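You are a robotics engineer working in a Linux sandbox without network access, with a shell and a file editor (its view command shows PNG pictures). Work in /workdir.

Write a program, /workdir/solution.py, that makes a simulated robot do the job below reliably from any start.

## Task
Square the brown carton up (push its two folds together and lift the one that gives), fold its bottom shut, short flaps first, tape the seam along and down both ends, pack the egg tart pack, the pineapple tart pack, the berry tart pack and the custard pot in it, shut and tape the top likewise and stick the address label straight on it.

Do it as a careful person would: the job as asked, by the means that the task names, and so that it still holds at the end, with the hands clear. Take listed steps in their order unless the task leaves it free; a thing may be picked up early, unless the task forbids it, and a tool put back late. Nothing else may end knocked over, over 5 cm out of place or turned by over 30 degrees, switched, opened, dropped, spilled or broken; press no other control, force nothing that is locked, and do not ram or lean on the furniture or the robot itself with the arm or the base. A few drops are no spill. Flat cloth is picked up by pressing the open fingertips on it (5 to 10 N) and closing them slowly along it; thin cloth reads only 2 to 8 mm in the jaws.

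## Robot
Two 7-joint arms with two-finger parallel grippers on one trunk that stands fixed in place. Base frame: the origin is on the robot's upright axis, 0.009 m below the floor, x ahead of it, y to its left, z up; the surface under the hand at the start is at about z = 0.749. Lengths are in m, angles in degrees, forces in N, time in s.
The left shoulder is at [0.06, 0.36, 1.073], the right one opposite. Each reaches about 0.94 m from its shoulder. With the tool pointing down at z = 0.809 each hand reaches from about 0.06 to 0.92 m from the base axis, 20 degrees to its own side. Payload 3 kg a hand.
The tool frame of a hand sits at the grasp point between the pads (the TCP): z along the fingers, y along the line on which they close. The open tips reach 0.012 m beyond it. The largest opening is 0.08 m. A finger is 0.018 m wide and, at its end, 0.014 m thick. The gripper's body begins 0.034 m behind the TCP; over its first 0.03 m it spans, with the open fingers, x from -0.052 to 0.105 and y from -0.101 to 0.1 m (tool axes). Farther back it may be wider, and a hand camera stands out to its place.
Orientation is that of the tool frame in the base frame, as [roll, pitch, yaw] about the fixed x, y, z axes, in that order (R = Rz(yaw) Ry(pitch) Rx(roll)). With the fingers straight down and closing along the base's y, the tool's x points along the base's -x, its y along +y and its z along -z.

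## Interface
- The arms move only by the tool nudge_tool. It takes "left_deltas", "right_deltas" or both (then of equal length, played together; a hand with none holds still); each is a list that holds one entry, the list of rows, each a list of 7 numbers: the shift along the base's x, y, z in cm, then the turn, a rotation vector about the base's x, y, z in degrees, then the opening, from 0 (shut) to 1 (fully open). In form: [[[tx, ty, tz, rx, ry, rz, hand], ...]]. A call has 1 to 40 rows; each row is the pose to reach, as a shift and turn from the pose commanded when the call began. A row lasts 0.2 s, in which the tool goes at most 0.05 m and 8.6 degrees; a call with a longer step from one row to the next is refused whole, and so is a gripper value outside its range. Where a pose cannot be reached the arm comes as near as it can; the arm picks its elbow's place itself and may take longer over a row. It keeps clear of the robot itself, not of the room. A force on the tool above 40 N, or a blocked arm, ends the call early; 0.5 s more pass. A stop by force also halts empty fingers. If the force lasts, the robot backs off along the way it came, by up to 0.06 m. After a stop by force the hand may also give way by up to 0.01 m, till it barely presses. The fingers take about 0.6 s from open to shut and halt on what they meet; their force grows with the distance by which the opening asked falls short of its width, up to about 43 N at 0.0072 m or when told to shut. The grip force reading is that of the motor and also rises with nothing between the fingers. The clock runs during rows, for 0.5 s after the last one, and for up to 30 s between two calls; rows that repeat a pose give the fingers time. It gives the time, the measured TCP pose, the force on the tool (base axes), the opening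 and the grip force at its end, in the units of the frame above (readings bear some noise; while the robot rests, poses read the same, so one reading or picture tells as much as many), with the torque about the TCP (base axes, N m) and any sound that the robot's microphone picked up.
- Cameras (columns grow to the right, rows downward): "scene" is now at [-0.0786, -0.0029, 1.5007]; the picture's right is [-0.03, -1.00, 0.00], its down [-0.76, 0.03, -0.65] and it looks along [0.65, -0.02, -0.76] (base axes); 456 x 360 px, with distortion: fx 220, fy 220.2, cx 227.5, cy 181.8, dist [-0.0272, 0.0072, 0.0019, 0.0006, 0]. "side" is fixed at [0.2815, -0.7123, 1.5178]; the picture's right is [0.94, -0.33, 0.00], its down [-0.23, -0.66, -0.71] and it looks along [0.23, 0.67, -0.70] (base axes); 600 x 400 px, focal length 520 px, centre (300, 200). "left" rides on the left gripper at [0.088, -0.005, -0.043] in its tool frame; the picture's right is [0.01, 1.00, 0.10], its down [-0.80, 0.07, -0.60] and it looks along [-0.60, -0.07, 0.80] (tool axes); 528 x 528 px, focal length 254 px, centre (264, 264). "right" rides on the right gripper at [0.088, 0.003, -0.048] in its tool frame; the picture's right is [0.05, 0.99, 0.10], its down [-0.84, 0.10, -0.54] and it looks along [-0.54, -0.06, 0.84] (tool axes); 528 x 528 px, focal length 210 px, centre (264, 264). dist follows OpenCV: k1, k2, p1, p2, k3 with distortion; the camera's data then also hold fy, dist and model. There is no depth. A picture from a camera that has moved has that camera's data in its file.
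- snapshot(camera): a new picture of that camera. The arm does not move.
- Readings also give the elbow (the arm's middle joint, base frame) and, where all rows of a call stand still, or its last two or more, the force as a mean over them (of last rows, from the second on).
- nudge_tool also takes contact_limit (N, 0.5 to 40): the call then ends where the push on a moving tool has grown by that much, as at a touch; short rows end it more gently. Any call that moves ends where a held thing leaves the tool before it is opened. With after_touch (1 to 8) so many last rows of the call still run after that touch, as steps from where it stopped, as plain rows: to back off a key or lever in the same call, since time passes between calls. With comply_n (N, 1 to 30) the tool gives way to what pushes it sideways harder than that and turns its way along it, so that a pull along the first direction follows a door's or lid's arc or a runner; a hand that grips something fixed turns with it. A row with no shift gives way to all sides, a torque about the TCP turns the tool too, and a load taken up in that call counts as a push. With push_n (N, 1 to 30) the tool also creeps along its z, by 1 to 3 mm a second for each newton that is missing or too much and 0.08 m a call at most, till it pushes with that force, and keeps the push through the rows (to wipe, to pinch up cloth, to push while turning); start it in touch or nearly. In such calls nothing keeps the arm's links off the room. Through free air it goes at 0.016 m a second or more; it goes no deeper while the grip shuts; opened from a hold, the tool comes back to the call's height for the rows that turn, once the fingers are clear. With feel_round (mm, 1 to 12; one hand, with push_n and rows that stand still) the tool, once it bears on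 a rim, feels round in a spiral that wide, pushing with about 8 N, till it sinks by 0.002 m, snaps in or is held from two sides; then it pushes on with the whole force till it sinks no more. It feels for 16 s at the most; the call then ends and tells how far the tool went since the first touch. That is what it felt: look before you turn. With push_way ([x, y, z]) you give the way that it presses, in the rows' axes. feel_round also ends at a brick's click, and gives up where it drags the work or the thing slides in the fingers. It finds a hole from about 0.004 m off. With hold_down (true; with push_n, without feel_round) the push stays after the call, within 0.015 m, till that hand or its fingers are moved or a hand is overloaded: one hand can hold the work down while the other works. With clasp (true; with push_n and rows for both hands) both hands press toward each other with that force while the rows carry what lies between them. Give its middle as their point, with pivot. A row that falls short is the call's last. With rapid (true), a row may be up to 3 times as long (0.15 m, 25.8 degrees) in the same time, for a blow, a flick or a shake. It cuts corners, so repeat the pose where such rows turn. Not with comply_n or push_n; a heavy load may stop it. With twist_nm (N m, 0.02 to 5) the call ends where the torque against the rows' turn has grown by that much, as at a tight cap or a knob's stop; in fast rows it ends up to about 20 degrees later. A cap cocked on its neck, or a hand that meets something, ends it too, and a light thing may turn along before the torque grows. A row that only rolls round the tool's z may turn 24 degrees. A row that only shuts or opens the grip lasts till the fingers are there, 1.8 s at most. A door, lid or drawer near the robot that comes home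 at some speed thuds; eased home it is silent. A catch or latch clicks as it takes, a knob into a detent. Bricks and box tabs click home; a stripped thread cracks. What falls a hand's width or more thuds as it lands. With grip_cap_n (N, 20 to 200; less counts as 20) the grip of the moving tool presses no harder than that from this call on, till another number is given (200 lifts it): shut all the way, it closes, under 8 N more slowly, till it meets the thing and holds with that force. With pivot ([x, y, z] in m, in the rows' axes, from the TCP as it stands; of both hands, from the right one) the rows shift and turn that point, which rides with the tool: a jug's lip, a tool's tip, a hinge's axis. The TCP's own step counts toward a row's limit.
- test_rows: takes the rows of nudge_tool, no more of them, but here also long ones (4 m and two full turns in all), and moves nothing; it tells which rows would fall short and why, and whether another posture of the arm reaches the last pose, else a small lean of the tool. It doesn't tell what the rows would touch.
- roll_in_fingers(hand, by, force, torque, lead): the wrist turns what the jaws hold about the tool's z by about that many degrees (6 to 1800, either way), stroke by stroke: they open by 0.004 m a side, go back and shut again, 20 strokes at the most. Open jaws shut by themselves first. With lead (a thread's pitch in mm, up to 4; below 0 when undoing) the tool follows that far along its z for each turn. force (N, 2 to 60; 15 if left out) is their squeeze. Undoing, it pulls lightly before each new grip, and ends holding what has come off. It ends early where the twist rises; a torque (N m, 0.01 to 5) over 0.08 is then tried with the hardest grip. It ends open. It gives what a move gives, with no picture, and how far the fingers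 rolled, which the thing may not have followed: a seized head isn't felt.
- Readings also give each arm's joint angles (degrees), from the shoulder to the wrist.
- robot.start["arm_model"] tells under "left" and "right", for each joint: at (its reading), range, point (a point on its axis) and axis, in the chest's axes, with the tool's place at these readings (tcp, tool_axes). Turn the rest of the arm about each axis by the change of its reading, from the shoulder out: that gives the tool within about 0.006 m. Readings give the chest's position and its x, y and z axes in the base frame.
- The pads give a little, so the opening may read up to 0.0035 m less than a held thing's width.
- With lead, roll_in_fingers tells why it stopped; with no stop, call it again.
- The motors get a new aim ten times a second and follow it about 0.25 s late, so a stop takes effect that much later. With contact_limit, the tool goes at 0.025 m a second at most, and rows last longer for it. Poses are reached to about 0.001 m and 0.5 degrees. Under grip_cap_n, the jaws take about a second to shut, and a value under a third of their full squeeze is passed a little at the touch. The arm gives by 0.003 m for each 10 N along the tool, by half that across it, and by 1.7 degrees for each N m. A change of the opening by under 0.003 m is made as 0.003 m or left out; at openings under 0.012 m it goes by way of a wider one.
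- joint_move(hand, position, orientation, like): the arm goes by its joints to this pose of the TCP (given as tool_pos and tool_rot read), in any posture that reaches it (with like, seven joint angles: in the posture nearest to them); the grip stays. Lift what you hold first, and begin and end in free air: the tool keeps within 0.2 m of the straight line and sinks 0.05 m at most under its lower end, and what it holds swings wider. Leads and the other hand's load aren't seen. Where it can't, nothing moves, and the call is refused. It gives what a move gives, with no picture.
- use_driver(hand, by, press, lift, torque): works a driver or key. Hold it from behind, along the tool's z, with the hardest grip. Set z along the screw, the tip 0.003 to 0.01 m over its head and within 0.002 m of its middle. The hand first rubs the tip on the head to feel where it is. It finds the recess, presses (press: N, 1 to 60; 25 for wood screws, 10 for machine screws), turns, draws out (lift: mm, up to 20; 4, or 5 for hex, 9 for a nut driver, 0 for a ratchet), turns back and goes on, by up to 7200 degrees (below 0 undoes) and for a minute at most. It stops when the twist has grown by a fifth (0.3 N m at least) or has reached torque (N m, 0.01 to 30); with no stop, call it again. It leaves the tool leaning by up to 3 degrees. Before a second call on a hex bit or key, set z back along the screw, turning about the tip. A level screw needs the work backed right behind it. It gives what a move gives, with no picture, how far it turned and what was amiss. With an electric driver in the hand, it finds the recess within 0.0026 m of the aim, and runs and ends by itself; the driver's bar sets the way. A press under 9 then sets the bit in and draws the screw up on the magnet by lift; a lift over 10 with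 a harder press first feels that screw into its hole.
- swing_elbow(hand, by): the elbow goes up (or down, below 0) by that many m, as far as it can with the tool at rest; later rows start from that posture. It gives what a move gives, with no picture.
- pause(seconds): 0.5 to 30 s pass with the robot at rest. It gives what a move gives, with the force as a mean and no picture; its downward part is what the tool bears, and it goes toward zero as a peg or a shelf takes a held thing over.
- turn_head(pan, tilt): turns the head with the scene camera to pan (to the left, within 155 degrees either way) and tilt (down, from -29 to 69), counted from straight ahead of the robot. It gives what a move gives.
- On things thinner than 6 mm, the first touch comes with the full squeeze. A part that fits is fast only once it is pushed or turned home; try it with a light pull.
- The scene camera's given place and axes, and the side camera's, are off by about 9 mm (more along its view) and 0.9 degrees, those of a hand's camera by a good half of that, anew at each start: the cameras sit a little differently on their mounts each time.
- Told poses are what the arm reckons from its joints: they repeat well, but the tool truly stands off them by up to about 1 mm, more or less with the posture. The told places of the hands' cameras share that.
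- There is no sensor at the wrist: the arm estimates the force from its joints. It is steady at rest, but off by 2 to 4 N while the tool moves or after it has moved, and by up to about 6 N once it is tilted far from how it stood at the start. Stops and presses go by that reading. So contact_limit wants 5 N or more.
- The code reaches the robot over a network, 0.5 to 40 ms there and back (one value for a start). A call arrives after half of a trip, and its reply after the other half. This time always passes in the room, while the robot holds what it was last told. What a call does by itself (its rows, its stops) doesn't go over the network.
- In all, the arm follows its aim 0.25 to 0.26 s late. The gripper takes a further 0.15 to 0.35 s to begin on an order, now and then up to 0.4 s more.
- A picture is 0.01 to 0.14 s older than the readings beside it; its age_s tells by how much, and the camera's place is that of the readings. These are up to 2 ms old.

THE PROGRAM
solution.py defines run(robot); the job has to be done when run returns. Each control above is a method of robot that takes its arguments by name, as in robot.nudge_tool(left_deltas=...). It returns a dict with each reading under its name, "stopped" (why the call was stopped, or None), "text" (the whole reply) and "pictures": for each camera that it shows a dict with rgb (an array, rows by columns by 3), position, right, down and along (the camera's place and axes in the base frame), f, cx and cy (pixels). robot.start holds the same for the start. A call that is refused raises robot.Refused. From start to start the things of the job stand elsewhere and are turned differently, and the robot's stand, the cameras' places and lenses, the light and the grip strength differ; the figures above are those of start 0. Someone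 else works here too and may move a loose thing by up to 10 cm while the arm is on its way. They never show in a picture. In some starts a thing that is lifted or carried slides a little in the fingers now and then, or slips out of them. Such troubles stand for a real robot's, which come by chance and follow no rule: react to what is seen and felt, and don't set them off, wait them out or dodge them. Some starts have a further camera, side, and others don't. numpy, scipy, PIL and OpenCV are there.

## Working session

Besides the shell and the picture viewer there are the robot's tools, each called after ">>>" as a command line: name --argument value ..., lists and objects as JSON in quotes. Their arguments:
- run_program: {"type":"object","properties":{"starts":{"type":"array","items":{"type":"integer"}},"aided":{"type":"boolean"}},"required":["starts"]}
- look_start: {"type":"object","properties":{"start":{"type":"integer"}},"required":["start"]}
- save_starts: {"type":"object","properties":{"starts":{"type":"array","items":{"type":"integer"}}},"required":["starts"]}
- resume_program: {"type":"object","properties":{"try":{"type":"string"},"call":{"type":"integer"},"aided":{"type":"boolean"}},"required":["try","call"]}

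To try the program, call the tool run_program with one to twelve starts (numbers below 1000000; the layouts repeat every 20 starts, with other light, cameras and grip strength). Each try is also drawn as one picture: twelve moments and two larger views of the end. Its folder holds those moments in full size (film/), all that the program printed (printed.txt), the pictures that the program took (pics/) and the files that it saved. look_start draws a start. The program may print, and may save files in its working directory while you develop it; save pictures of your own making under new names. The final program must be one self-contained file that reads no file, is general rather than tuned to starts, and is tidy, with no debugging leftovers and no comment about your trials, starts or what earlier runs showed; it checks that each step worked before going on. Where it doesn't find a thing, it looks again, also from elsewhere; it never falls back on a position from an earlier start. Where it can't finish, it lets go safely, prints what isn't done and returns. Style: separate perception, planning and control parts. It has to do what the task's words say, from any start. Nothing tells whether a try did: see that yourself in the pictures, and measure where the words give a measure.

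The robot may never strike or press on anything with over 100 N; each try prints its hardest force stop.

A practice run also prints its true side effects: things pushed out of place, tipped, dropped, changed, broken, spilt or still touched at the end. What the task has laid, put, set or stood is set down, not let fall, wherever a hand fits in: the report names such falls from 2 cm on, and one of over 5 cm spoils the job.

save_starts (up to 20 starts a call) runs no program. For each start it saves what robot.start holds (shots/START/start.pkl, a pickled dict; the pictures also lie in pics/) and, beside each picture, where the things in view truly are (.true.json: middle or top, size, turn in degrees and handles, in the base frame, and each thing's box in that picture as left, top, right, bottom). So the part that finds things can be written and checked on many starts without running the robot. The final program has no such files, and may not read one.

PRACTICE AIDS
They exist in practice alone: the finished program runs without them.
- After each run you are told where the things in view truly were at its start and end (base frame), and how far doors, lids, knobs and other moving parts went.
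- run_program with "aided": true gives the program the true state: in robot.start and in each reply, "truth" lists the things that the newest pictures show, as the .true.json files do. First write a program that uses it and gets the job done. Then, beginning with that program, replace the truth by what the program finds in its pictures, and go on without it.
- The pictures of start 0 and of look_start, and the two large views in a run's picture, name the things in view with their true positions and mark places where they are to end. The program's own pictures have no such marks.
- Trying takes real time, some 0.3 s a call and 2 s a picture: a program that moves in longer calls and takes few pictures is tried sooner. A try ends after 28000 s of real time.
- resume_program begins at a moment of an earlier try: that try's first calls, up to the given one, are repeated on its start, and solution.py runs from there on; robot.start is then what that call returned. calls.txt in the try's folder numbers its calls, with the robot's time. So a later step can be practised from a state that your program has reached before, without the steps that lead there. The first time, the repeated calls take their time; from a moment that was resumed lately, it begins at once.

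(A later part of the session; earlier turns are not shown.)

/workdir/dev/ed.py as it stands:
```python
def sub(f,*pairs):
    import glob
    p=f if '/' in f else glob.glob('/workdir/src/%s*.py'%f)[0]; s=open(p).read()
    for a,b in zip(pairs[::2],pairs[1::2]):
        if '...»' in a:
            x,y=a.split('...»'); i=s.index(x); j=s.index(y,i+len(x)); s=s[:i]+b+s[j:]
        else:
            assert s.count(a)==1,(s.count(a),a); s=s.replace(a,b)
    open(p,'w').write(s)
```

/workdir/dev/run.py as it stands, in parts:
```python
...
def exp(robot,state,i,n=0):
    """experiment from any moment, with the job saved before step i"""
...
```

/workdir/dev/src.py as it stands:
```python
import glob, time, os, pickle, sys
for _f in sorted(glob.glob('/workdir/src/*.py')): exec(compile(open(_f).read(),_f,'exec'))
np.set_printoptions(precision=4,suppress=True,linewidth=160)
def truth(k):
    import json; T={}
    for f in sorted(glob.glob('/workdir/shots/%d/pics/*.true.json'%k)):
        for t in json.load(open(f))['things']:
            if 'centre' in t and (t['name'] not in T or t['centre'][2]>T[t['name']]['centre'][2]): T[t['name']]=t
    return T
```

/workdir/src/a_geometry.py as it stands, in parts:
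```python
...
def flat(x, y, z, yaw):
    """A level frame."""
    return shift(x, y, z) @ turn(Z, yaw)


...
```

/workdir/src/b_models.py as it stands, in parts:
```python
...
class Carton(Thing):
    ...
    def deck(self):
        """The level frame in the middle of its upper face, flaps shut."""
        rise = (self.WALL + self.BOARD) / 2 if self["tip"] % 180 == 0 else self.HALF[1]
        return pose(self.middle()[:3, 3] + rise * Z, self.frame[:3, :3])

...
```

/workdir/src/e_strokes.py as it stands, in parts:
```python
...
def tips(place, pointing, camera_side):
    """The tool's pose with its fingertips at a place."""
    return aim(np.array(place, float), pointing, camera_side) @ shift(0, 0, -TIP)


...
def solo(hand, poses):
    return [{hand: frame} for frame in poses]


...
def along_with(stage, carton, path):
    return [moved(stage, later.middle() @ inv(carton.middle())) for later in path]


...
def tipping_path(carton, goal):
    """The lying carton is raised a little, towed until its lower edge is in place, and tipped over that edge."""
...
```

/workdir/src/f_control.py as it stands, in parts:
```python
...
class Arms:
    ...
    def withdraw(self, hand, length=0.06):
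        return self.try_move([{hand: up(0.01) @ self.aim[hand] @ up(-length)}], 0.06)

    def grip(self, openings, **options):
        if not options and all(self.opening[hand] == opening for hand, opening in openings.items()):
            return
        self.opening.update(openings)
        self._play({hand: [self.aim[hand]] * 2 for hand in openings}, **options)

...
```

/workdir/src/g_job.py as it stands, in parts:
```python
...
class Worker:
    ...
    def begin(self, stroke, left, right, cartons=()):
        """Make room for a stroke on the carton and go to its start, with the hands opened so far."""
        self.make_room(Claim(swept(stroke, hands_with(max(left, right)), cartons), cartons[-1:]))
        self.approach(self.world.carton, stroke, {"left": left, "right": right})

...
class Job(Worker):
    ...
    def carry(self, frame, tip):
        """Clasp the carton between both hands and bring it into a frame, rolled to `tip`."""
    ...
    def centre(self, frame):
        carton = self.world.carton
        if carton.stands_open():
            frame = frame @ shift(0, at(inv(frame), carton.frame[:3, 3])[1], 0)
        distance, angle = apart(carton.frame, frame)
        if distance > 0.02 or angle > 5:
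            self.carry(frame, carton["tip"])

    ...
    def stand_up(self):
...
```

```bash
cd /workdir/dev && python3 - <<'E'
from ed import sub
sub('e_s','''    """The right hand takes the lying...»

def splaying''','''    """The left hand takes the lying carton by its upper long flap and tips it onto its bottom."""
    pinch = carton.deck() @ tips((-0.075, 0.018 - carton.FLAP - carton.WALL / 2, -0.002), Y + X, -Y)
    tip = along_with({"left": pinch}, carton, tipping_path(carton, goal))
    return {"near": solo("left", [pinch @ up(-0.08), pinch]), "tip": tip, "leave": solo("left", [tip[-1]["left"] @ up(-0.08)])}
''')
sub('g','self.begin(stroke, WIDEST, 0.03, tipping_path','self.begin(stroke, 0.03, WIDEST, tipping_path','''arms.grip({"right": 0}, grip_cap_n=20)''','''arms.grip({"left": 0}, grip_cap_n=20)''','''            arms.grip({"right": 0.02})''','''            arms.grip({"left": 0.02})''')
E
cat > ../solution.py <<'E'
import sys; sys.path.insert(0,'/workdir/dev')
from run import *
def run(robot):
    job,A,W,snap,tr=exp(robot,'072_start31',8,303)
    A.grip({'right':.03}); A.withdraw('right',.08)
    job.stand_up()
    job.carry(job.work_place@flat(.02,0,0,-15),-360); job.centre(job.work_place)
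E
```

```text
(no output)
```

>>> resume_program --try "072_start31" --call 303 --aided true

```text
start 31: the program crashed; ended at 457 s after 3 calls; force stops 0; side effects: none; picture: runs/076_start31/film.png
truly, at the start (base frame, m): brown carton middle [0.618, 0.074, 0.734], turned -96.0 degrees; egg tart pack middle [0.453, 0.247, 0.75], turned 69.0 degrees; brown carton inside top [0.574, 0.078, 0.816], turned -96.0 degrees; pineapple tart pack middle [0.699, 0.27, 0.75], turned -73.0 degrees; berry tart pack middle [0.545, 0.286, 0.75], turned -76.0 degrees; custard pot middle [0.785, 0.016, 0.76], turned 150.0 degrees; address label middle [0.846, -0.254, 0.808], turned -120.0 degrees; folded white t-shirt middle [0.606, 0.547, 0.782], turned -89.0 degrees; brown carton back wall middle [0.603, -0.085, 0.744], turned to 178.0 degrees (shut 90.0, open 0.0); brown carton back bottom flap middle [0.512, -0.077, 0.744], turned to 0.0 degrees (shut 90.0, open 0.0); folded white t-shirt middle [0.616, 0.555, 0.761], turned -88.0 degrees; red tape gun middle [0.608, -0.269, 0.762], turned -10.0 degrees; folded white t-shirt middle [0.613, 0.545, 0.742], turned -91.0 degrees; brown carton back top flap middle [0.693, -0.094, 0.744], turned to 0.0 degrees (shut 90.0, open 0.0); brown carton left bottom flap middle [0.535, 0.122, 0.741], turned to 0.0 degrees (shut 90.0, open 0.0); brown carton left wall middle [0.622, 0.114, 0.741], turned to 2.0 degrees (shut 90.0, open 0.0)
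truly, at the end (base frame, m): brown carton middle [0.577, -0.066, 0.898], turned -74.0 degrees; egg tart pack middle [0.453, 0.247, 0.75], turned 69.0 degrees; brown carton inside top [0.62, -0.054, 0.816], turned -74.0 degrees; pineapple tart pack middle [0.699, 0.27, 0.75], turned -73.0 degrees; berry tart pack middle [0.545, 0.286, 0.75], turned -76.0 degrees; custard pot middle [0.832, 0.052, 0.76], turned 151.0 degrees; address label middle [0.846, -0.254, 0.808], turned -120.0 degrees; brown carton right top flap middle [0.528, -0.209, 0.816], turned to -0.0 degrees (shut 90.0, open 0.0); brown carton front top flap middle [0.489, -0.092, 0.898], turned to -0.1 degrees (shut 90.0, open 0.0); brown carton right wall middle [0.611, -0.184, 0.816], turned to 89.2 degrees (shut 90.0, open 0.0); brown carton back top flap middle [0.49, -0.094, 0.735], turned to 0.8 degrees (shut 90.0, open 0.0); brown carton right bottom flap middle [0.645, -0.132, 0.816], turned to 90.0 degrees (shut 90.0, open 0.0); brown carton front bottom flap middle [0.625, -0.052, 0.857], turned to 90.2 degrees (shut 90.0, open 0.0); brown carton back wall middle [0.577, -0.068, 0.734], turned to 90.8 degrees (shut 90.0, open 0.0); brown carton left top flap middle [0.459, 0.025, 0.816], turned to -0.0 degrees (shut 90.0, open 0.0); brown carton back bottom flap middle [0.626, -0.054, 0.775], turned to 90.3 degrees (shut 90.0, open 0.0)
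truly, parts that move: brown carton back wall turns from 90 (shut) to 0 (open) degrees: 178 at the start, 90.8 to 178 on the way, 90.8 at the end; brown carton back bottom flap turns from 90 (shut) to 0 (open) degrees: 0 at the start, 0 to 90.3 on the way, 90.3 at the end; brown carton back top flap turns from 90 (shut) to 0 (open) degrees: 0 at the start, 0 to 0.8 on the way, 0.8 at the end; brown carton left bottom flap turns from 90 (shut) to 0 (open) degrees: 0 at the start, 0 to 0 on the way, 0 at the end; brown carton left wall turns from 90 (shut) to 0 (open) degrees: 2 at the start, 2 to 2 on the way, 2 at the end; brown carton front top flap turns from 90 (shut) to 0 (open) degrees: 0.2 at the start, -0.1 to 0.2 on the way, -0.1 at the end; brown carton right top flap turns from 90 (shut) to 0 (open) degrees: -0 at the start, -0 to -0 on the way, -0 at the end; brown carton right wall turns from 90 (shut) to 0 (open) degrees: 89.2 at the start, 89.2 to 89.2 on the way, 89.2 at the end
Traceback (most recent call last):
  File "solution.py", line 6, in run
    job.stand_up()
    ~~~~~~~~~~~~^^
  File "/workdir/src/g_job.py", line 237, in stand_up
    self.begin(stroke, 0.03, WIDEST, tipping_path(carton, goal))
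    ~~~~~~~~~~^^^^^^^^^^^^^^^^^^^^^^^^^^^^^^^^^^^^^^^^^^^^^^^^^^
  File "/workdir/src/g_job.py", line 47, in begin
    self.approach(self.world.carton, stroke, {"left": left, "right": right})
    ~~~~~~~~~~~~~^^^^^^^^^^^^^^^^^^^^^^^^^^^^^^^^^^^^^^^^^^^^^^^^^^^^^^^^^^^
  File "/workdir/src/g_job.py", line 36, in approach
    self.arms.reach(whole(stroke))
    ~~~~~~~~~~~~~~~^^^^^^^^^^^^^^^
  File "/workdir/dev/run.py", line 70, in reach
    try: p0(self,stages)
         ~~^^^^^^^^^^^^^
  File "/workdir/src/f_control.py", line 140, in reach
    raise Trouble("the work is out of the arms' reach")
src.Trouble: the work is out of the arms' reach
```

```bash
cd /workdir && sed 's/, /,/g' runs/$(ls runs | tail -1)/log.txt | cut -c1-110
```

```text
  .304  R[-1,-1,-1] w30.4  
  .305  R[1,0,-2] w30.4  
  .306 grip(openings) L[0,-1,1] w29.9 R[1,1,-2] w79.8  
 reach cost 1.15
```

```bash
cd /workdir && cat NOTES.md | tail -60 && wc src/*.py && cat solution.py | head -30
```

```text
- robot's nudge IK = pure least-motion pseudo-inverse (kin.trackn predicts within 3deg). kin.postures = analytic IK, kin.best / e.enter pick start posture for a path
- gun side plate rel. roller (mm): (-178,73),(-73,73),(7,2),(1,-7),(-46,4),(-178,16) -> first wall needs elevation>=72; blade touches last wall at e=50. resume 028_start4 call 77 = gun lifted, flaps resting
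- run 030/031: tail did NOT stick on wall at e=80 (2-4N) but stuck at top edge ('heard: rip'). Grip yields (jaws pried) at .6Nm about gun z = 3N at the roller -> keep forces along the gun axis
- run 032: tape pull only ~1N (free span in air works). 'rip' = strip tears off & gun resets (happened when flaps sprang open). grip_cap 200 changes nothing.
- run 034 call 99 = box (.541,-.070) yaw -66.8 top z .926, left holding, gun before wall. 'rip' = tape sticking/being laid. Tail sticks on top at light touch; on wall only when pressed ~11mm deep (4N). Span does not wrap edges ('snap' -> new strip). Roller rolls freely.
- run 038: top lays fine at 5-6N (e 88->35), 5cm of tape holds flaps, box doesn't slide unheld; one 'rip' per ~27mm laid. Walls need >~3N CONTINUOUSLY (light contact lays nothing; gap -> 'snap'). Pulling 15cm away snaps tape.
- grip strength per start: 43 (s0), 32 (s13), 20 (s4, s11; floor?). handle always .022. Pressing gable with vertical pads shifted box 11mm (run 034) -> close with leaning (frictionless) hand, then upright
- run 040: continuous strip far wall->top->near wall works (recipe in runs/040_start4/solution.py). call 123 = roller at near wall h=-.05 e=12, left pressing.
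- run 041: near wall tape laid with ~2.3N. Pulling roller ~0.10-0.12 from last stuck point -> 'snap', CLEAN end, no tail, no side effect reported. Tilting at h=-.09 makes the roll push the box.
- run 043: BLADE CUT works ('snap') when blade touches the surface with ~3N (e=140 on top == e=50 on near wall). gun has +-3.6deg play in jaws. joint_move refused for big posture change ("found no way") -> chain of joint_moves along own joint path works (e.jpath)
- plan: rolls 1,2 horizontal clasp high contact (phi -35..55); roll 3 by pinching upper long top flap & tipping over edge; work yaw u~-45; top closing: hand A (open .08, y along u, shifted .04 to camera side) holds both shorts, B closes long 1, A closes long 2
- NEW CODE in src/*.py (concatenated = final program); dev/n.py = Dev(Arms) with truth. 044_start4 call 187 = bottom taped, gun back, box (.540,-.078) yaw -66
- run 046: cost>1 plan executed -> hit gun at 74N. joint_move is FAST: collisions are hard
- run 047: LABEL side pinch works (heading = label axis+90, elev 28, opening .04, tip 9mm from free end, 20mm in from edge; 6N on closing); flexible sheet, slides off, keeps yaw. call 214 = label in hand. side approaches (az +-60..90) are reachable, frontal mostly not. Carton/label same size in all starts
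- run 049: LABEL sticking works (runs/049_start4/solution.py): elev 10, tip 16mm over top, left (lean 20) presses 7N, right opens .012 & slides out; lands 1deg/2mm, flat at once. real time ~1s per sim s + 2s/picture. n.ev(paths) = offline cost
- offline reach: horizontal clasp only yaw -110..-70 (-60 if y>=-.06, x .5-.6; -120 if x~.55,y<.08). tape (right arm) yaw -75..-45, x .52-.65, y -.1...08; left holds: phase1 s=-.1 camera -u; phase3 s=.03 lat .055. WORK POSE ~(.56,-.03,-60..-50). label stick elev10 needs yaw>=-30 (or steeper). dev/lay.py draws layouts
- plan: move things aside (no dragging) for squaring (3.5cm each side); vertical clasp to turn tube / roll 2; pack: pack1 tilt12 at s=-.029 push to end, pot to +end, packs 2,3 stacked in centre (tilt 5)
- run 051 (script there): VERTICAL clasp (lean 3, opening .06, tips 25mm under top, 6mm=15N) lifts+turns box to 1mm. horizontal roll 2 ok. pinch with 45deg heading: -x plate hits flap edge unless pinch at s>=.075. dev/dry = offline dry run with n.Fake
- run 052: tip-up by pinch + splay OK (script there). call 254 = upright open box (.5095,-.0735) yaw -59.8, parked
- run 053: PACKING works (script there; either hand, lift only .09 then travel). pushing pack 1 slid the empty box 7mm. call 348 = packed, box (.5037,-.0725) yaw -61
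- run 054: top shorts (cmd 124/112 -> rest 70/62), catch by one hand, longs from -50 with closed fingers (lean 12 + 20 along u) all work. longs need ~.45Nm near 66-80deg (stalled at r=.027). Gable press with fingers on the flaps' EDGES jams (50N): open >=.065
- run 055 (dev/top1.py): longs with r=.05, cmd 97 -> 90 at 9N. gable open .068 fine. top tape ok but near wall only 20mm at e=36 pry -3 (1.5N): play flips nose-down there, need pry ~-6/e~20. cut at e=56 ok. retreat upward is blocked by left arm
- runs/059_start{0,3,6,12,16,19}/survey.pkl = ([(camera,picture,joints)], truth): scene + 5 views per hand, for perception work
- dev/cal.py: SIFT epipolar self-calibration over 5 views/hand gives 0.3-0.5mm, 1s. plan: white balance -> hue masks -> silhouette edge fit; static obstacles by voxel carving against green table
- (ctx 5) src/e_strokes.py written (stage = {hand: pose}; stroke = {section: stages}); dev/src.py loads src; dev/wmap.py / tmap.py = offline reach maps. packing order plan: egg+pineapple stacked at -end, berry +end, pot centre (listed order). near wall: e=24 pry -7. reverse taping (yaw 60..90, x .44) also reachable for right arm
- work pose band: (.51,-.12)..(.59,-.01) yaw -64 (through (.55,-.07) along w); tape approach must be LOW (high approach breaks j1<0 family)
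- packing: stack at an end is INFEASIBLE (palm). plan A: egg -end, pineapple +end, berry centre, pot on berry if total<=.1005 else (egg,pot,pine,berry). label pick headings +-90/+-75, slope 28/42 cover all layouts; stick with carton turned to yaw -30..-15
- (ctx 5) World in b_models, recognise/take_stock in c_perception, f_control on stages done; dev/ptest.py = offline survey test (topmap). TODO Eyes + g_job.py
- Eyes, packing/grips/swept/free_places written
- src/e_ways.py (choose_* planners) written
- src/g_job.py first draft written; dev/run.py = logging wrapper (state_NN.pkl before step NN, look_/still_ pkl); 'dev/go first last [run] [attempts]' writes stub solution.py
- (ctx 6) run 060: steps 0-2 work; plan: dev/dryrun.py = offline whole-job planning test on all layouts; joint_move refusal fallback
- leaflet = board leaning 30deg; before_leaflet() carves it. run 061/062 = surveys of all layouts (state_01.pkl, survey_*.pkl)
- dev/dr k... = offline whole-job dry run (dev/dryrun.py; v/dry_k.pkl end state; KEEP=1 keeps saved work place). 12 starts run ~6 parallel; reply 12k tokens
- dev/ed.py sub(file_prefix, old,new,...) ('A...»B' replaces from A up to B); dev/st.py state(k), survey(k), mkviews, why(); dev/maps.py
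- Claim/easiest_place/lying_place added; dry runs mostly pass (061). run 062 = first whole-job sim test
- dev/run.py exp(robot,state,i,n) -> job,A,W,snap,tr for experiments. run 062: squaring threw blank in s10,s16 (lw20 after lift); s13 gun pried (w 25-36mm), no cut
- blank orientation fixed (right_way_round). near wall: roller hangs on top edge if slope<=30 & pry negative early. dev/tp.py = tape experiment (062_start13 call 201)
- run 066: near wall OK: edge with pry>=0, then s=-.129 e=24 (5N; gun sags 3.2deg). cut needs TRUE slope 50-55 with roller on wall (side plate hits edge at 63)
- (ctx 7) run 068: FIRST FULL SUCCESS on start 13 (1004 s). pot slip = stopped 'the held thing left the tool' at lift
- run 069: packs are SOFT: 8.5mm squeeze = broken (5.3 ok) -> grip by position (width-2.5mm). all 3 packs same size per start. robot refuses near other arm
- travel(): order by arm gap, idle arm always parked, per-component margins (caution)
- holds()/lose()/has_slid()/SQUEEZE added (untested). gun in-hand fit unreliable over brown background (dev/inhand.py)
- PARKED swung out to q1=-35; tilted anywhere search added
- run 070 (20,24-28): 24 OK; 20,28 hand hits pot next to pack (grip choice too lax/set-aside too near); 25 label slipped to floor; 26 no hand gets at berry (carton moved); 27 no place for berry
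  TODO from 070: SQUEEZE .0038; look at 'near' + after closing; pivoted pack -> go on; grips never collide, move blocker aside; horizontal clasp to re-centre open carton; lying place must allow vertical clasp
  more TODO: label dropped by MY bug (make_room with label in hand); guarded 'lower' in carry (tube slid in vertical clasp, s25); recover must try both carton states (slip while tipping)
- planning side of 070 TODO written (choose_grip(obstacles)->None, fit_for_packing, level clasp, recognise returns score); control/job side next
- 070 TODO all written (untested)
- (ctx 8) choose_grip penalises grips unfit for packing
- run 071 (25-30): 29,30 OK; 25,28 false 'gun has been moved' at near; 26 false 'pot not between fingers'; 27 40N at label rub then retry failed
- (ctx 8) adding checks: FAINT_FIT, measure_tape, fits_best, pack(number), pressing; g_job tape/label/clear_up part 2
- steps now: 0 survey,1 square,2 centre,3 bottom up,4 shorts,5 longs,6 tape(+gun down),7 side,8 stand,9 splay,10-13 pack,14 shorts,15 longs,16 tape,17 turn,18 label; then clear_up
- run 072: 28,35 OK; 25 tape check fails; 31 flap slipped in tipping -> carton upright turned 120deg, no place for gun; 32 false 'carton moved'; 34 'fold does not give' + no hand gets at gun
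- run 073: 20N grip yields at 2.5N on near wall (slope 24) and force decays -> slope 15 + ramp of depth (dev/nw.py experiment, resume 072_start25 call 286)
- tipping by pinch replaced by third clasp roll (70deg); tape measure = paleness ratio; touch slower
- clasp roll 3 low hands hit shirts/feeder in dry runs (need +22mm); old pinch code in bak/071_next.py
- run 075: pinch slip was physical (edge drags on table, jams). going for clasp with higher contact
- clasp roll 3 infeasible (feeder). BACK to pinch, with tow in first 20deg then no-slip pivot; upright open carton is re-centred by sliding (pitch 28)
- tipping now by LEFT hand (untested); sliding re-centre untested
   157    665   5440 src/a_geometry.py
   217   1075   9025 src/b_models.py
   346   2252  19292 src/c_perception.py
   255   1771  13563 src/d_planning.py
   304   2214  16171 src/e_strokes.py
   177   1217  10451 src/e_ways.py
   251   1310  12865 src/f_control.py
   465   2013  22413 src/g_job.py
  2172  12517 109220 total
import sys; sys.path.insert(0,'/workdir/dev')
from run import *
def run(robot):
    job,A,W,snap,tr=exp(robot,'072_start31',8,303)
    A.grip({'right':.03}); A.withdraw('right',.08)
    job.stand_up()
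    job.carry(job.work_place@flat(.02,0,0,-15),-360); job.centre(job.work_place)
```

```bash
cd /workdir && cat src/g_job.py
```

```text
# ======================================================================================
# The job
# ======================================================================================

ATTEMPTS = 4
SQUEEZE = 0.0038    # the goods are soft: the fingers shut on them only by this much


def expect(condition, complaint):
    if not condition:
        raise Trouble(complaint)


class Worker:
    """What all steps share: making room, going to a thing, taking it and setting it down."""

    def __init__(self, robot):
        self.world = World()
        self.arms = Arms(robot, self.world)
        self.eyes = Eyes(self.arms, self.world)
        self.work_space = Claim()
        self.other_cartons = []    # how else the carton may turn out to lie if the move under way fails
        self.in_doubt = []         # the loose things that have been handled and not been seen at rest since

    def make_room(self, claim, but_for=None):
        """Set the loose things that lie in a claim aside."""
        for thing in [thing for thing, _ in self.world.held.values()] + self.world.loose():
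            if thing not in (but_for, self.world.label) and (self.hand_with(thing) or claim.covers(thing)):
                self.take(thing, neighbours_stay=but_for in self.world.goods)
                self.set_down(thing, free_places(self.world, thing, claim, self.work_space))

    def approach(self, thing, stroke, openings):
        """Go to the start of a stroke on a thing, and see from there that it has not been moved meanwhile."""
        hands = sorted({hand for stage in whole(stroke) for hand in stage})
        self.arms.grip(openings)
        self.arms.reach(whole(stroke))
        if not self.eyes.still_there(thing, hands + ["scene"] * (thing is self.world.carton), 0.9 * GOOD_FIT):
            planned = thing.but()
            self.eyes.locate(thing)
            expect(thing.offset_from(planned) < 0.006, "the %s is no longer where it was" % thing.name)
            self.arms.grip(openings)
            self.arms.reach(whole(stroke))

    def begin(self, stroke, left, right, cartons=()):
        """Make room for a stroke on the carton and go to its start, with the hands opened so far."""
        self.make_room(Claim(swept(stroke, hands_with(max(left, right)), cartons), cartons[-1:]))
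        self.approach(self.world.carton, stroke, {"left": left, "right": right})

    def hand_with(self, thing):
        return next((hand for hand, held in self.world.held.items() if held[0] is thing), None)

    def take(self, thing, neighbours_stay=False):
        arms, world = self.arms, self.world
        if self.hand_with(thing):
            return
        choice = choose_grip(world, thing, arms.joints(), world.obstacles(thing))
        crowded = not choice and not neighbours_stay
        if crowded:
            choice = choose_grip(world, thing, arms.joints(), world.fixed + world.carton.blocks())
        expect(choice, "no hand can get at the " + thing.name)
        hand, grip, opening = choice
        stroke = setting_down(hand, thing.frame @ grip)
        if crowded:
            self.make_room(Claim(swept(stroke, hands_with(opening))), thing)
        self.approach(thing, stroke, {hand: opening})
        self.in_doubt = [thing]
        arms.move(stroke["near"], 0.12)
        expect(self.eyes.still_there(thing, [hand]), "the %s has been moved" % thing.name)
        expect(not arms.touch(*stroke["down"], limit=10), "the hand met something on its way to the " + thing.name)
        expect(self.eyes.still_there(thing, [hand]), "the %s is not between the fingers" % thing.name)
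        if thing is self.world.gun:
            arms.grip({hand: 0}, grip_cap_n=200)
        else:
            arms.grip({hand: thing["width"] - SQUEEZE}, grip_cap_n=20)
        if not arms.holds(hand) or arms.width(hand) > thing["width"] + 0.004:
            arms.grip({hand: opening})
            raise Trouble("the fingers missed the " + thing.name)
        self.world.held[hand] = thing, grip
        arms.move(stroke["leave"], 0.1)
        expect(arms.holds(hand), "the %s has slipped out" % thing.name)

    def release(self, hand, opening):
        thing, _ = self.world.held.pop(hand)
        self.arms.grip({hand: opening})
        return thing

    def set_down(self, thing, frames):
        """Set a held thing down in the first of these frames that the hand can get to."""
        arms, world, hand = self.arms, self.world, self.hand_with(thing)
        for frame in frames:
            stroke = setting_down(hand, up(-0.002) @ frame @ world.held[hand][1])
            if (room_in(swept(stroke, hands_with(opening_for(thing))), world.obstacles()[1:]) > 0.002
                    and arms.plan(whole(stroke), alone=True)[1] < 0.9):
                arms.reach(whole(stroke))
                arms.move(stroke["near"], 0.1)
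                arms.touch(*stroke["down"])
                self.release(hand, opening_for(thing)).frame = frame
                arms.move(stroke["leave"])
                if not recognise(world, thing, self.eyes.views([hand])):
                    self.eyes.locate(thing)
                self.in_doubt = []
                return
        raise Trouble("there is no place for the " + thing.name)

    def recover(self):
        """After a trouble: hands off the work, and see where things are now."""
        arms, world = self.arms, self.world
        arms.wait(1)
        for hand, (thing, _) in list(world.held.items()):
            if thing is not world.label and not arms.holds(hand):
                world.lose(hand)
        for hand in HANDS:
            if path_clearance([arms.pose(hand)], arms.balls()[hand], world.obstacles()) < 0.03:
                arms.withdraw(hand)
        if world.feeder:
            world.carton = self.eyes.locate(world.carton, *self.other_cartons)
            self.other_cartons = []
            for thing in self.in_doubt:
                if thing in world.loose():
                    self.eyes.locate(thing)


class Job(Worker):
    """The steps of the job. Each can be taken up again after a trouble."""

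    def __init__(self, robot):
        super().__init__(robot)
        self.work_place = self.lying_place = self.gun_at_home = self.gun_place = self.label_hold = self.label_way = None
        self.strip_laid = self.label_laid = False

    def steps(self):
        shut = [("fold the short flaps at the %s", self.fold_shorts), ("fold the long flaps at the %s", self.fold_longs),
                ("tape the %s", self.tape)]
        return [("find the things", self.survey), ("square the carton up", self.square),
                ("bring the carton between the arms", lambda: self.centre(self.lying_place)),
                ("turn the carton bottom up", lambda: self.roll(-180)),
                *((name % "bottom", step) for name, step in shut),
                ("lay the carton on its side", lambda: self.roll(-270)), ("stand the carton up", self.stand_up),
                ("spread the top flaps", self.splay),
                *(("pack item %d of 4" % (number + 1), functools.partial(self.pack, number)) for number in range(4)),
                *((name % "top", step) for name, step in shut),
                ("turn the carton for the label", self.turn_for_label), ("stick the label on", self.label)]

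    def survey(self):
        self.eyes.survey()
        self.gun_at_home = self.world.gun.but()
        self.work_place, self.lying_place, self.work_space = choose_work_places(self.world)

    def squeeze(self):
        """The force with which the hands press the carton between them."""
        return (self.arms.force("right") - self.arms.force("left")) @ unit(
            (self.arms.pose("right") - self.arms.pose("left"))[:3, 3]) / 2

    def see_carton(self, expected, *measures):
        """Find the carton, which ought to be like this now, and measure it."""
        self.world.carton = expected
        self.eyes.locate(expected, freedoms=PLACE + measures)
        self.other_cartons = []
        return np.array([expected[measure] for measure in measures])

    def square(self):
        if isinstance(self.world.carton, Blank):
            self.open_blank()
        skew, = self.see_carton(self.world.carton, "skew")
        expect(abs(skew) < 10, "the carton has not stayed square")

    def open_blank(self):
        arms, blank = self.arms, self.world.carton
        stroke = squaring(blank)
        _, lifter = stroke["near"][0]
        tube = Carton().but(flat(*at(blank.frame, 0.063, 0, 0), wrap(yaw_of(blank.frame) + 90, 180) - 90))
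        self.begin(stroke, 0.05, 0.05, [tube])
        arms.move(stroke["near"][:-1])
        expect(self.eyes.still_there(blank, CAMERAS, within=0.025), "the carton has been moved")
        arms.move(stroke["near"][-1:], 0.04, settle=2)
        self.other_cartons = [blank, tube]
        slack, unloaded = self.squeeze(), arms.force(lifter)[2]
        arms.move(stroke["lift"], 0.025, settle=2)
        if self.squeeze() - slack > 18:
            arms.move((stroke["near"] + stroke["lift"])[::-1], 0.05)
            raise Trouble("the fold does not give")
        arms.move(stroke["raise"], 0.05, settle=2)
        for press in (0.006, 0.007, 0.008):
            if arms.force(lifter)[2] - unloaded < 15:
                stroke = squaring(blank, press)
                arms.move(stroke["raise"][-1:], settle=2)
        arms.move(stroke["make way"][:1], 0.05)
        arms.move(stroke["make way"][1:], 0.2)
        arms.move(stroke["bend"], 0.05)
        arms.wait(5)
        arms.move(stroke["leave"], 0.06)
        self.world.carton = tube

    def carry(self, frame, tip):
        """Clasp the carton between both hands and bring it into a frame, rolled to `tip`."""
        arms, carton = self.arms, self.world.carton
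        goal, opening = carton.but(frame, tip=tip), 0.06 if tip == carton["tip"] else 0.04
        stroke = clasping(carton, goal)
        self.begin(stroke, opening, opening, carry_path(carton, goal, 0))
        arms.move(stroke["near"], 0.08, settle=2)
        slack, wanted = self.squeeze(), 4 if carton.stands_open() else 16 if self.world.packed else 11
        for squeeze in np.arange(0.002, 0.013, 0.0015):
            stroke = clasping(carton, goal, squeeze)
            arms.move(stroke["squeeze"], 0.03, settle=2)
            if self.squeeze() - slack > wanted:
                break
        else:
            raise Trouble("the hands do not feel the carton")
        self.other_cartons = [carton, goal]
        arms.move(stroke["carry"], 0.1, turning=25)
        arms.touch(*stroke["lower"], limit=10)
        self.world.carton = goal
        arms.move(stroke["leave"], 0.08)
        self.see_carton(goal)

    def centre(self, frame):
        carton = self.world.carton
        if carton.stands_open():
            frame = frame @ shift(0, at(inv(frame), carton.frame[:3, 3])[1], 0)
        distance, angle = apart(carton.frame, frame)
        if distance > 0.02 or angle > 5:
            self.carry(frame, carton["tip"])

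    def roll(self, tip):
        """Give the carton a quarter turn about its seams."""
        if self.world.carton["tip"] != tip:
            self.centre(self.work_place if tip % 180 else self.lying_place)
            self.carry(self.lying_place if tip % 180 else self.work_place, tip)

    def stand_up(self):
        if self.world.carton["tip"] == -360:
            return
        self.centre(self.lying_place)
        arms, carton = self.arms, self.world.carton
        goal = carton.but(self.work_place, tip=-360)
        stroke = tipping(carton, goal)
        self.begin(stroke, 0.03, WIDEST, tipping_path(carton, goal))
        arms.move(stroke["near"], 0.06)
        arms.grip({"left": 0}, grip_cap_n=20)
        self.other_cartons = [carton, goal]
        try:
            arms.move(stroke["tip"], 0.08, turning=25)
        finally:
            arms.grip({"left": 0.02})
        arms.move(stroke["leave"])
        self.see_carton(goal)

    def splay(self):
        self.centre(self.work_place)
        arms, splayed = self.arms, self.world.carton.bent("top", y=-50)
        stroke = splaying(splayed)
        self.begin(stroke, 0.06, 0.06)
        arms.move(stroke["near"] + stroke["bend"], 0.06)
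        arms.wait(6)
        arms.move(stroke["leave"], 0.08)
        expect(max(self.see_carton(splayed, "top+y", "top-y")) < -30, "the top flaps have sprung back")

    def pack(self, number):
        """The first two goods go to the ends of the carton, the others one on the other between them."""
        world, order = self.world, list(self.world.goods)
        if Carton.BOARD + order[2]["height"] + order[3]["height"] > 0.1:
            order.insert(1, order.pop())
        thing, end = order[number], (-1, 1, 0, 0)[number]
        floor = Carton.BOARD + (order[2]["height"] if number == 3 else 0)
        if thing not in world.packed:
            self.put_in(thing, end, floor)
        self.see_carton(world.carton)

    def put_in(self, thing, end, floor):
        arms, world = self.arms, self.world
        self.centre(self.work_place)
        self.take(thing)
        if not fit_for_packing(world.held[self.hand_with(thing)][1]):
            self.set_down(thing, free_places(world, thing, self.work_space, Claim(thing.balls())))
            self.take(thing)
        hand = self.hand_with(thing)
        side = min((1, -1), key=lambda option: arms.plan(whole(packing(world.carton, hand, *world.held[hand], end, floor, option)))[1])
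        self.approach(world.carton, packing(world.carton, hand, *world.held[hand], end, floor, side), {})
        expect(arms.holds(hand), "the %s has slipped out" % thing.name)
        self.eyes.measure_hold(hand)
        expect(fit_for_packing(world.held[hand][1]), "the %s sits askew in the fingers" % thing.name)
        stroke = packing(world.carton, hand, *world.held[hand], end, floor, side)
        arms.move(stroke["near"], 0.1)
        arms.touch(*stroke["down"])
        world.packed.append(self.release(hand, thing["width"] + 0.01))
        arms.move(stroke["clear"], 0.08)
        if end:
            arms.grip({hand: 0})
            arms.move(stroke["behind"], 0.08)
            arms.move(stroke["push"], 0.03, turning=15)
            for opening in (0.025, 0.048, 0.068, 0.05):
                arms.grip({hand: opening})
        arms.move(stroke["leave"])
        thing.frame = world.carton.frame @ flat(end * (0.056 + thing["width"] / 2), 0, floor + abs(end) * Carton.BOARD, 90)
        if not (recognise(world, thing, self.eyes.views([hand])) or self.eyes.sees_colour(thing, hand)):
            world.packed.remove(thing)
            raise Trouble("the %s is not to be seen in the carton" % thing.name)

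    def fold_shorts(self):
        """Bend the short flaps in as far as the carton's content allows, so that they spring back less."""
        self.centre(self.work_place)
        arms, world, carton = self.arms, self.world, self.world.carton
        angles = {-1: 150, 1: 150}
        for end, thing in zip(angles, world.packed):
            angles[end] = np.interp(thing["height"], (0.035, 0.056, 0.065), (124, 112, 105))
        stroke = min((folding_shorts(carton, angles, sides) for sides in itertools.product((-1, 1), repeat=2)),
                     key=lambda option: arms.plan(whole(option))[1])
        self.begin(stroke, WIDEST, WIDEST)
        arms.move(stroke["near"], 0.1)
        arms.move(stroke["bend"], 0.045)
        arms.wait(7)
        arms.move(stroke["leave"], 0.07)
        self.see_carton(carton.bent(carton.upper_end(), x=0.58 * min(angles.values())))
        unbent = [world.carton.but(**{carton.upper_end() + side: 0}) for side in ("+x", "-x")]
        expect(fits_best(world, world.carton, unbent, self.eyes.views(CAMERAS)), "a short flap still stands")

    def fold_longs(self):
        self.centre(self.work_place)
        arms, carton, catch = self.arms, self.world.carton, bool(self.world.packed)
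        end = carton.upper_end()
        stroke = folding_longs(carton, min(carton[end + "+y"], carton[end + "-y"]) - 12, catch)
        self.begin(stroke, 0, WIDEST * catch)
        if catch:
            arms.move(stroke["near"] + stroke["first"], 0.06)
            arms.grip({"right": 0})
        arms.move(stroke["half"], 0.06)
        arms.move(stroke["bend"], 0.04)
        arms.wait(6)
        arms.move(stroke["leave"], 0.08)
        expect(min(self.see_carton(carton.bent(end, x=85, y=52), end + "+y", end + "-y")) > 35, "a long flap has sprung back")

    def tape(self):
        if not self.strip_laid:
            self.lay_strip()
        gun = self.world.gun
        if self.hand_with(gun):
            own_place = [] if self.work_space.covers(gun.but(self.gun_place)) else [self.gun_place]
            self.set_down(gun, own_place + free_places(self.world, gun, Claim(), self.work_space) + [self.gun_place])
        seam, ends = self.eyes.measure_tape()
        self.strip_laid = False
        expect(seam > 0.2 and min(ends) > 0.02, "the tape does not cover the seam and both ends")
        self.other_cartons = []

    def lay_strip(self):
        self.centre(self.work_place)
        arms, world, carton = self.arms, self.world, self.world.carton
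        stroke = taping(carton)
        if not self.hand_with(world.gun):
            self.make_room(Claim(swept(stroke, hands_with(0.068, Gun().but(inv(GUN_GRIP)).balls()))), world.gun)
            self.gun_place = world.gun.frame
            self.take(world.gun)
        self.approach(carton, stroke, {"left": 0.068})
        arms.move(stroke["hold"], 0.05)
        arms.move(stroke["near"], 0.1)
        arms.move(stroke["first end"], 0.03)
        arms.move(stroke["tack"], 0.03)
        world.carton = carton.bent(carton.upper_end(), x=90, y=90)
        self.other_cartons = [carton]
        arms.move(stroke["make way"], 0.2)
        arms.move(stroke["seam"], 0.05)
        arms.opening["left"] = 0.02
        arms.move(stroke["come back"], 0.2)
        arms.move(stroke["hold again"], 0.04)
        arms.move(stroke["last end"], 0.03)
        for stage in stroke["cut"]:
            arms.move([stage], 0.05)
            if arms.heard("snap"):
                break
        self.strip_laid = True
        arms.move(stroke["leave"], 0.1)

    def turn_for_label(self):
        goal = choose_label_place(self.world, self.gun_at_home)
        if goal.offset_from(self.world.carton) > 0.01:
            self.carry(goal.frame, goal["tip"])

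    def peel_label(self):
        arms, world = self.arms, self.world
        choice = choose_label_hold(world, world.carton)
        expect(choice, "the hand cannot get at the label")
        self.label_hold, stroke = choice[0], peeling(world.label, *choice)
        self.label_way = whole(stroke)
        later = sticking(label_spot(world.carton, self.label_hold[0]), self.label_hold, 10)
        self.make_room(Claim(np.vstack([swept(part, hands_with(0.04)) for part in (stroke, later)])))
        self.approach(world.label, stroke, {"right": 0.04})
        arms.move(stroke["near"], 0.1)
        arms.move(stroke["pinch"], 0.04)
        arms.grip({"right": 0})
        world.held["right"] = world.label, inv(world.label.frame) @ arms.pose("right")
        arms.move(stroke["peel"], 0.03)

    def lay_label(self):
        arms, world = self.arms, self.world
        if not self.hand_with(world.label):
            self.eyes.locate(world.label)
            self.peel_label()
        spot = label_spot(world.carton, self.label_hold[0])
        stroke = sticking(spot, self.label_hold, 10)
        self.approach(world.carton, stroke, {"left": 0.03})
        arms.move(stroke["lay"], 0.04)
        arms.move(stroke["near"], 0.1)
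        expect(self.hand_with(world.label), "the label has slipped out")
        arms.touch(*stroke["pin"], limit=25)
        world.held.pop("right", None)
        world.label.frame, self.label_laid = spot, True
        arms.grip({"right": 0.012})
        arms.move(stroke["let go"], 0.02)
        arms.move(stroke["leave"], 0.1)

    def label(self):
        if not self.label_laid:
            self.lay_label()
        arms, world = self.arms, self.world
        spot = label_spot(world.carton, self.label_hold[0])
        stroke = pressing(spot, self.label_hold)
        self.approach(world.carton, stroke, {"left": 0.03})
        for over, near, down, off in stroke.values():
            arms.move([over, near], 0.1)
            arms.touch(down, limit=10)
            arms.move([off], 0.1)
        self.eyes.locate(world.label)
        expect(apart(world.label.frame, spot)[0] < 0.025 and abs(wrap(yaw_of(world.label.frame) - yaw_of(spot), 180)) < 8,
               "the label does not sit straight on the carton")

    def clear_up(self):
        """Put back what the hands still hold, and the gun, and take the hands out of the way."""
        arms, world, gun = self.arms, self.world, self.world.gun
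        for hand, (thing, _) in list(world.held.items()):
            if thing is world.label:
                arms.reach(self.label_way[::-1])
                arms.move(self.label_way[:1:-1], 0.05)
                self.release(hand, 0.04)
                arms.move(self.label_way[1::-1], 0.05)
            elif thing is not gun:
                self.set_down(thing, free_places(world, thing, Claim(), Claim()))
        if self.gun_at_home and (self.hand_with(gun) or gun.offset_from(self.gun_at_home) > 0.02):
            self.take(gun)
            self.set_down(gun, [self.gun_at_home.frame] + free_places(world, gun, Claim(), Claim()))
            expect(gun.offset_from(self.gun_at_home) < 0.03, "the gun is not back in its place")

    def attempt(self, step):
        for number in range(ATTEMPTS):
            try:
                if number:
                    self.recover()
                return step()
            except Trouble as trouble:
                print("Trouble: %s." % trouble)
        raise Trouble("%d attempts have failed" % ATTEMPTS)


def run(robot):
    job = Job(robot)
    to_do = job.steps()
    try:
        while to_do:
            job.attempt(to_do[0][1])
            del to_do[0]
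    except Trouble as trouble:
        print("Giving up: %s. Not done: %s." % (trouble, "; ".join(name for name, _ in to_do)))
    for name, step in (("clear up", job.clear_up), ("take the hands away", job.arms.park)):
        try:
            job.attempt(step)
        except Trouble as trouble:
            print("Giving up: %s. Not done: %s." % (trouble, name))
```

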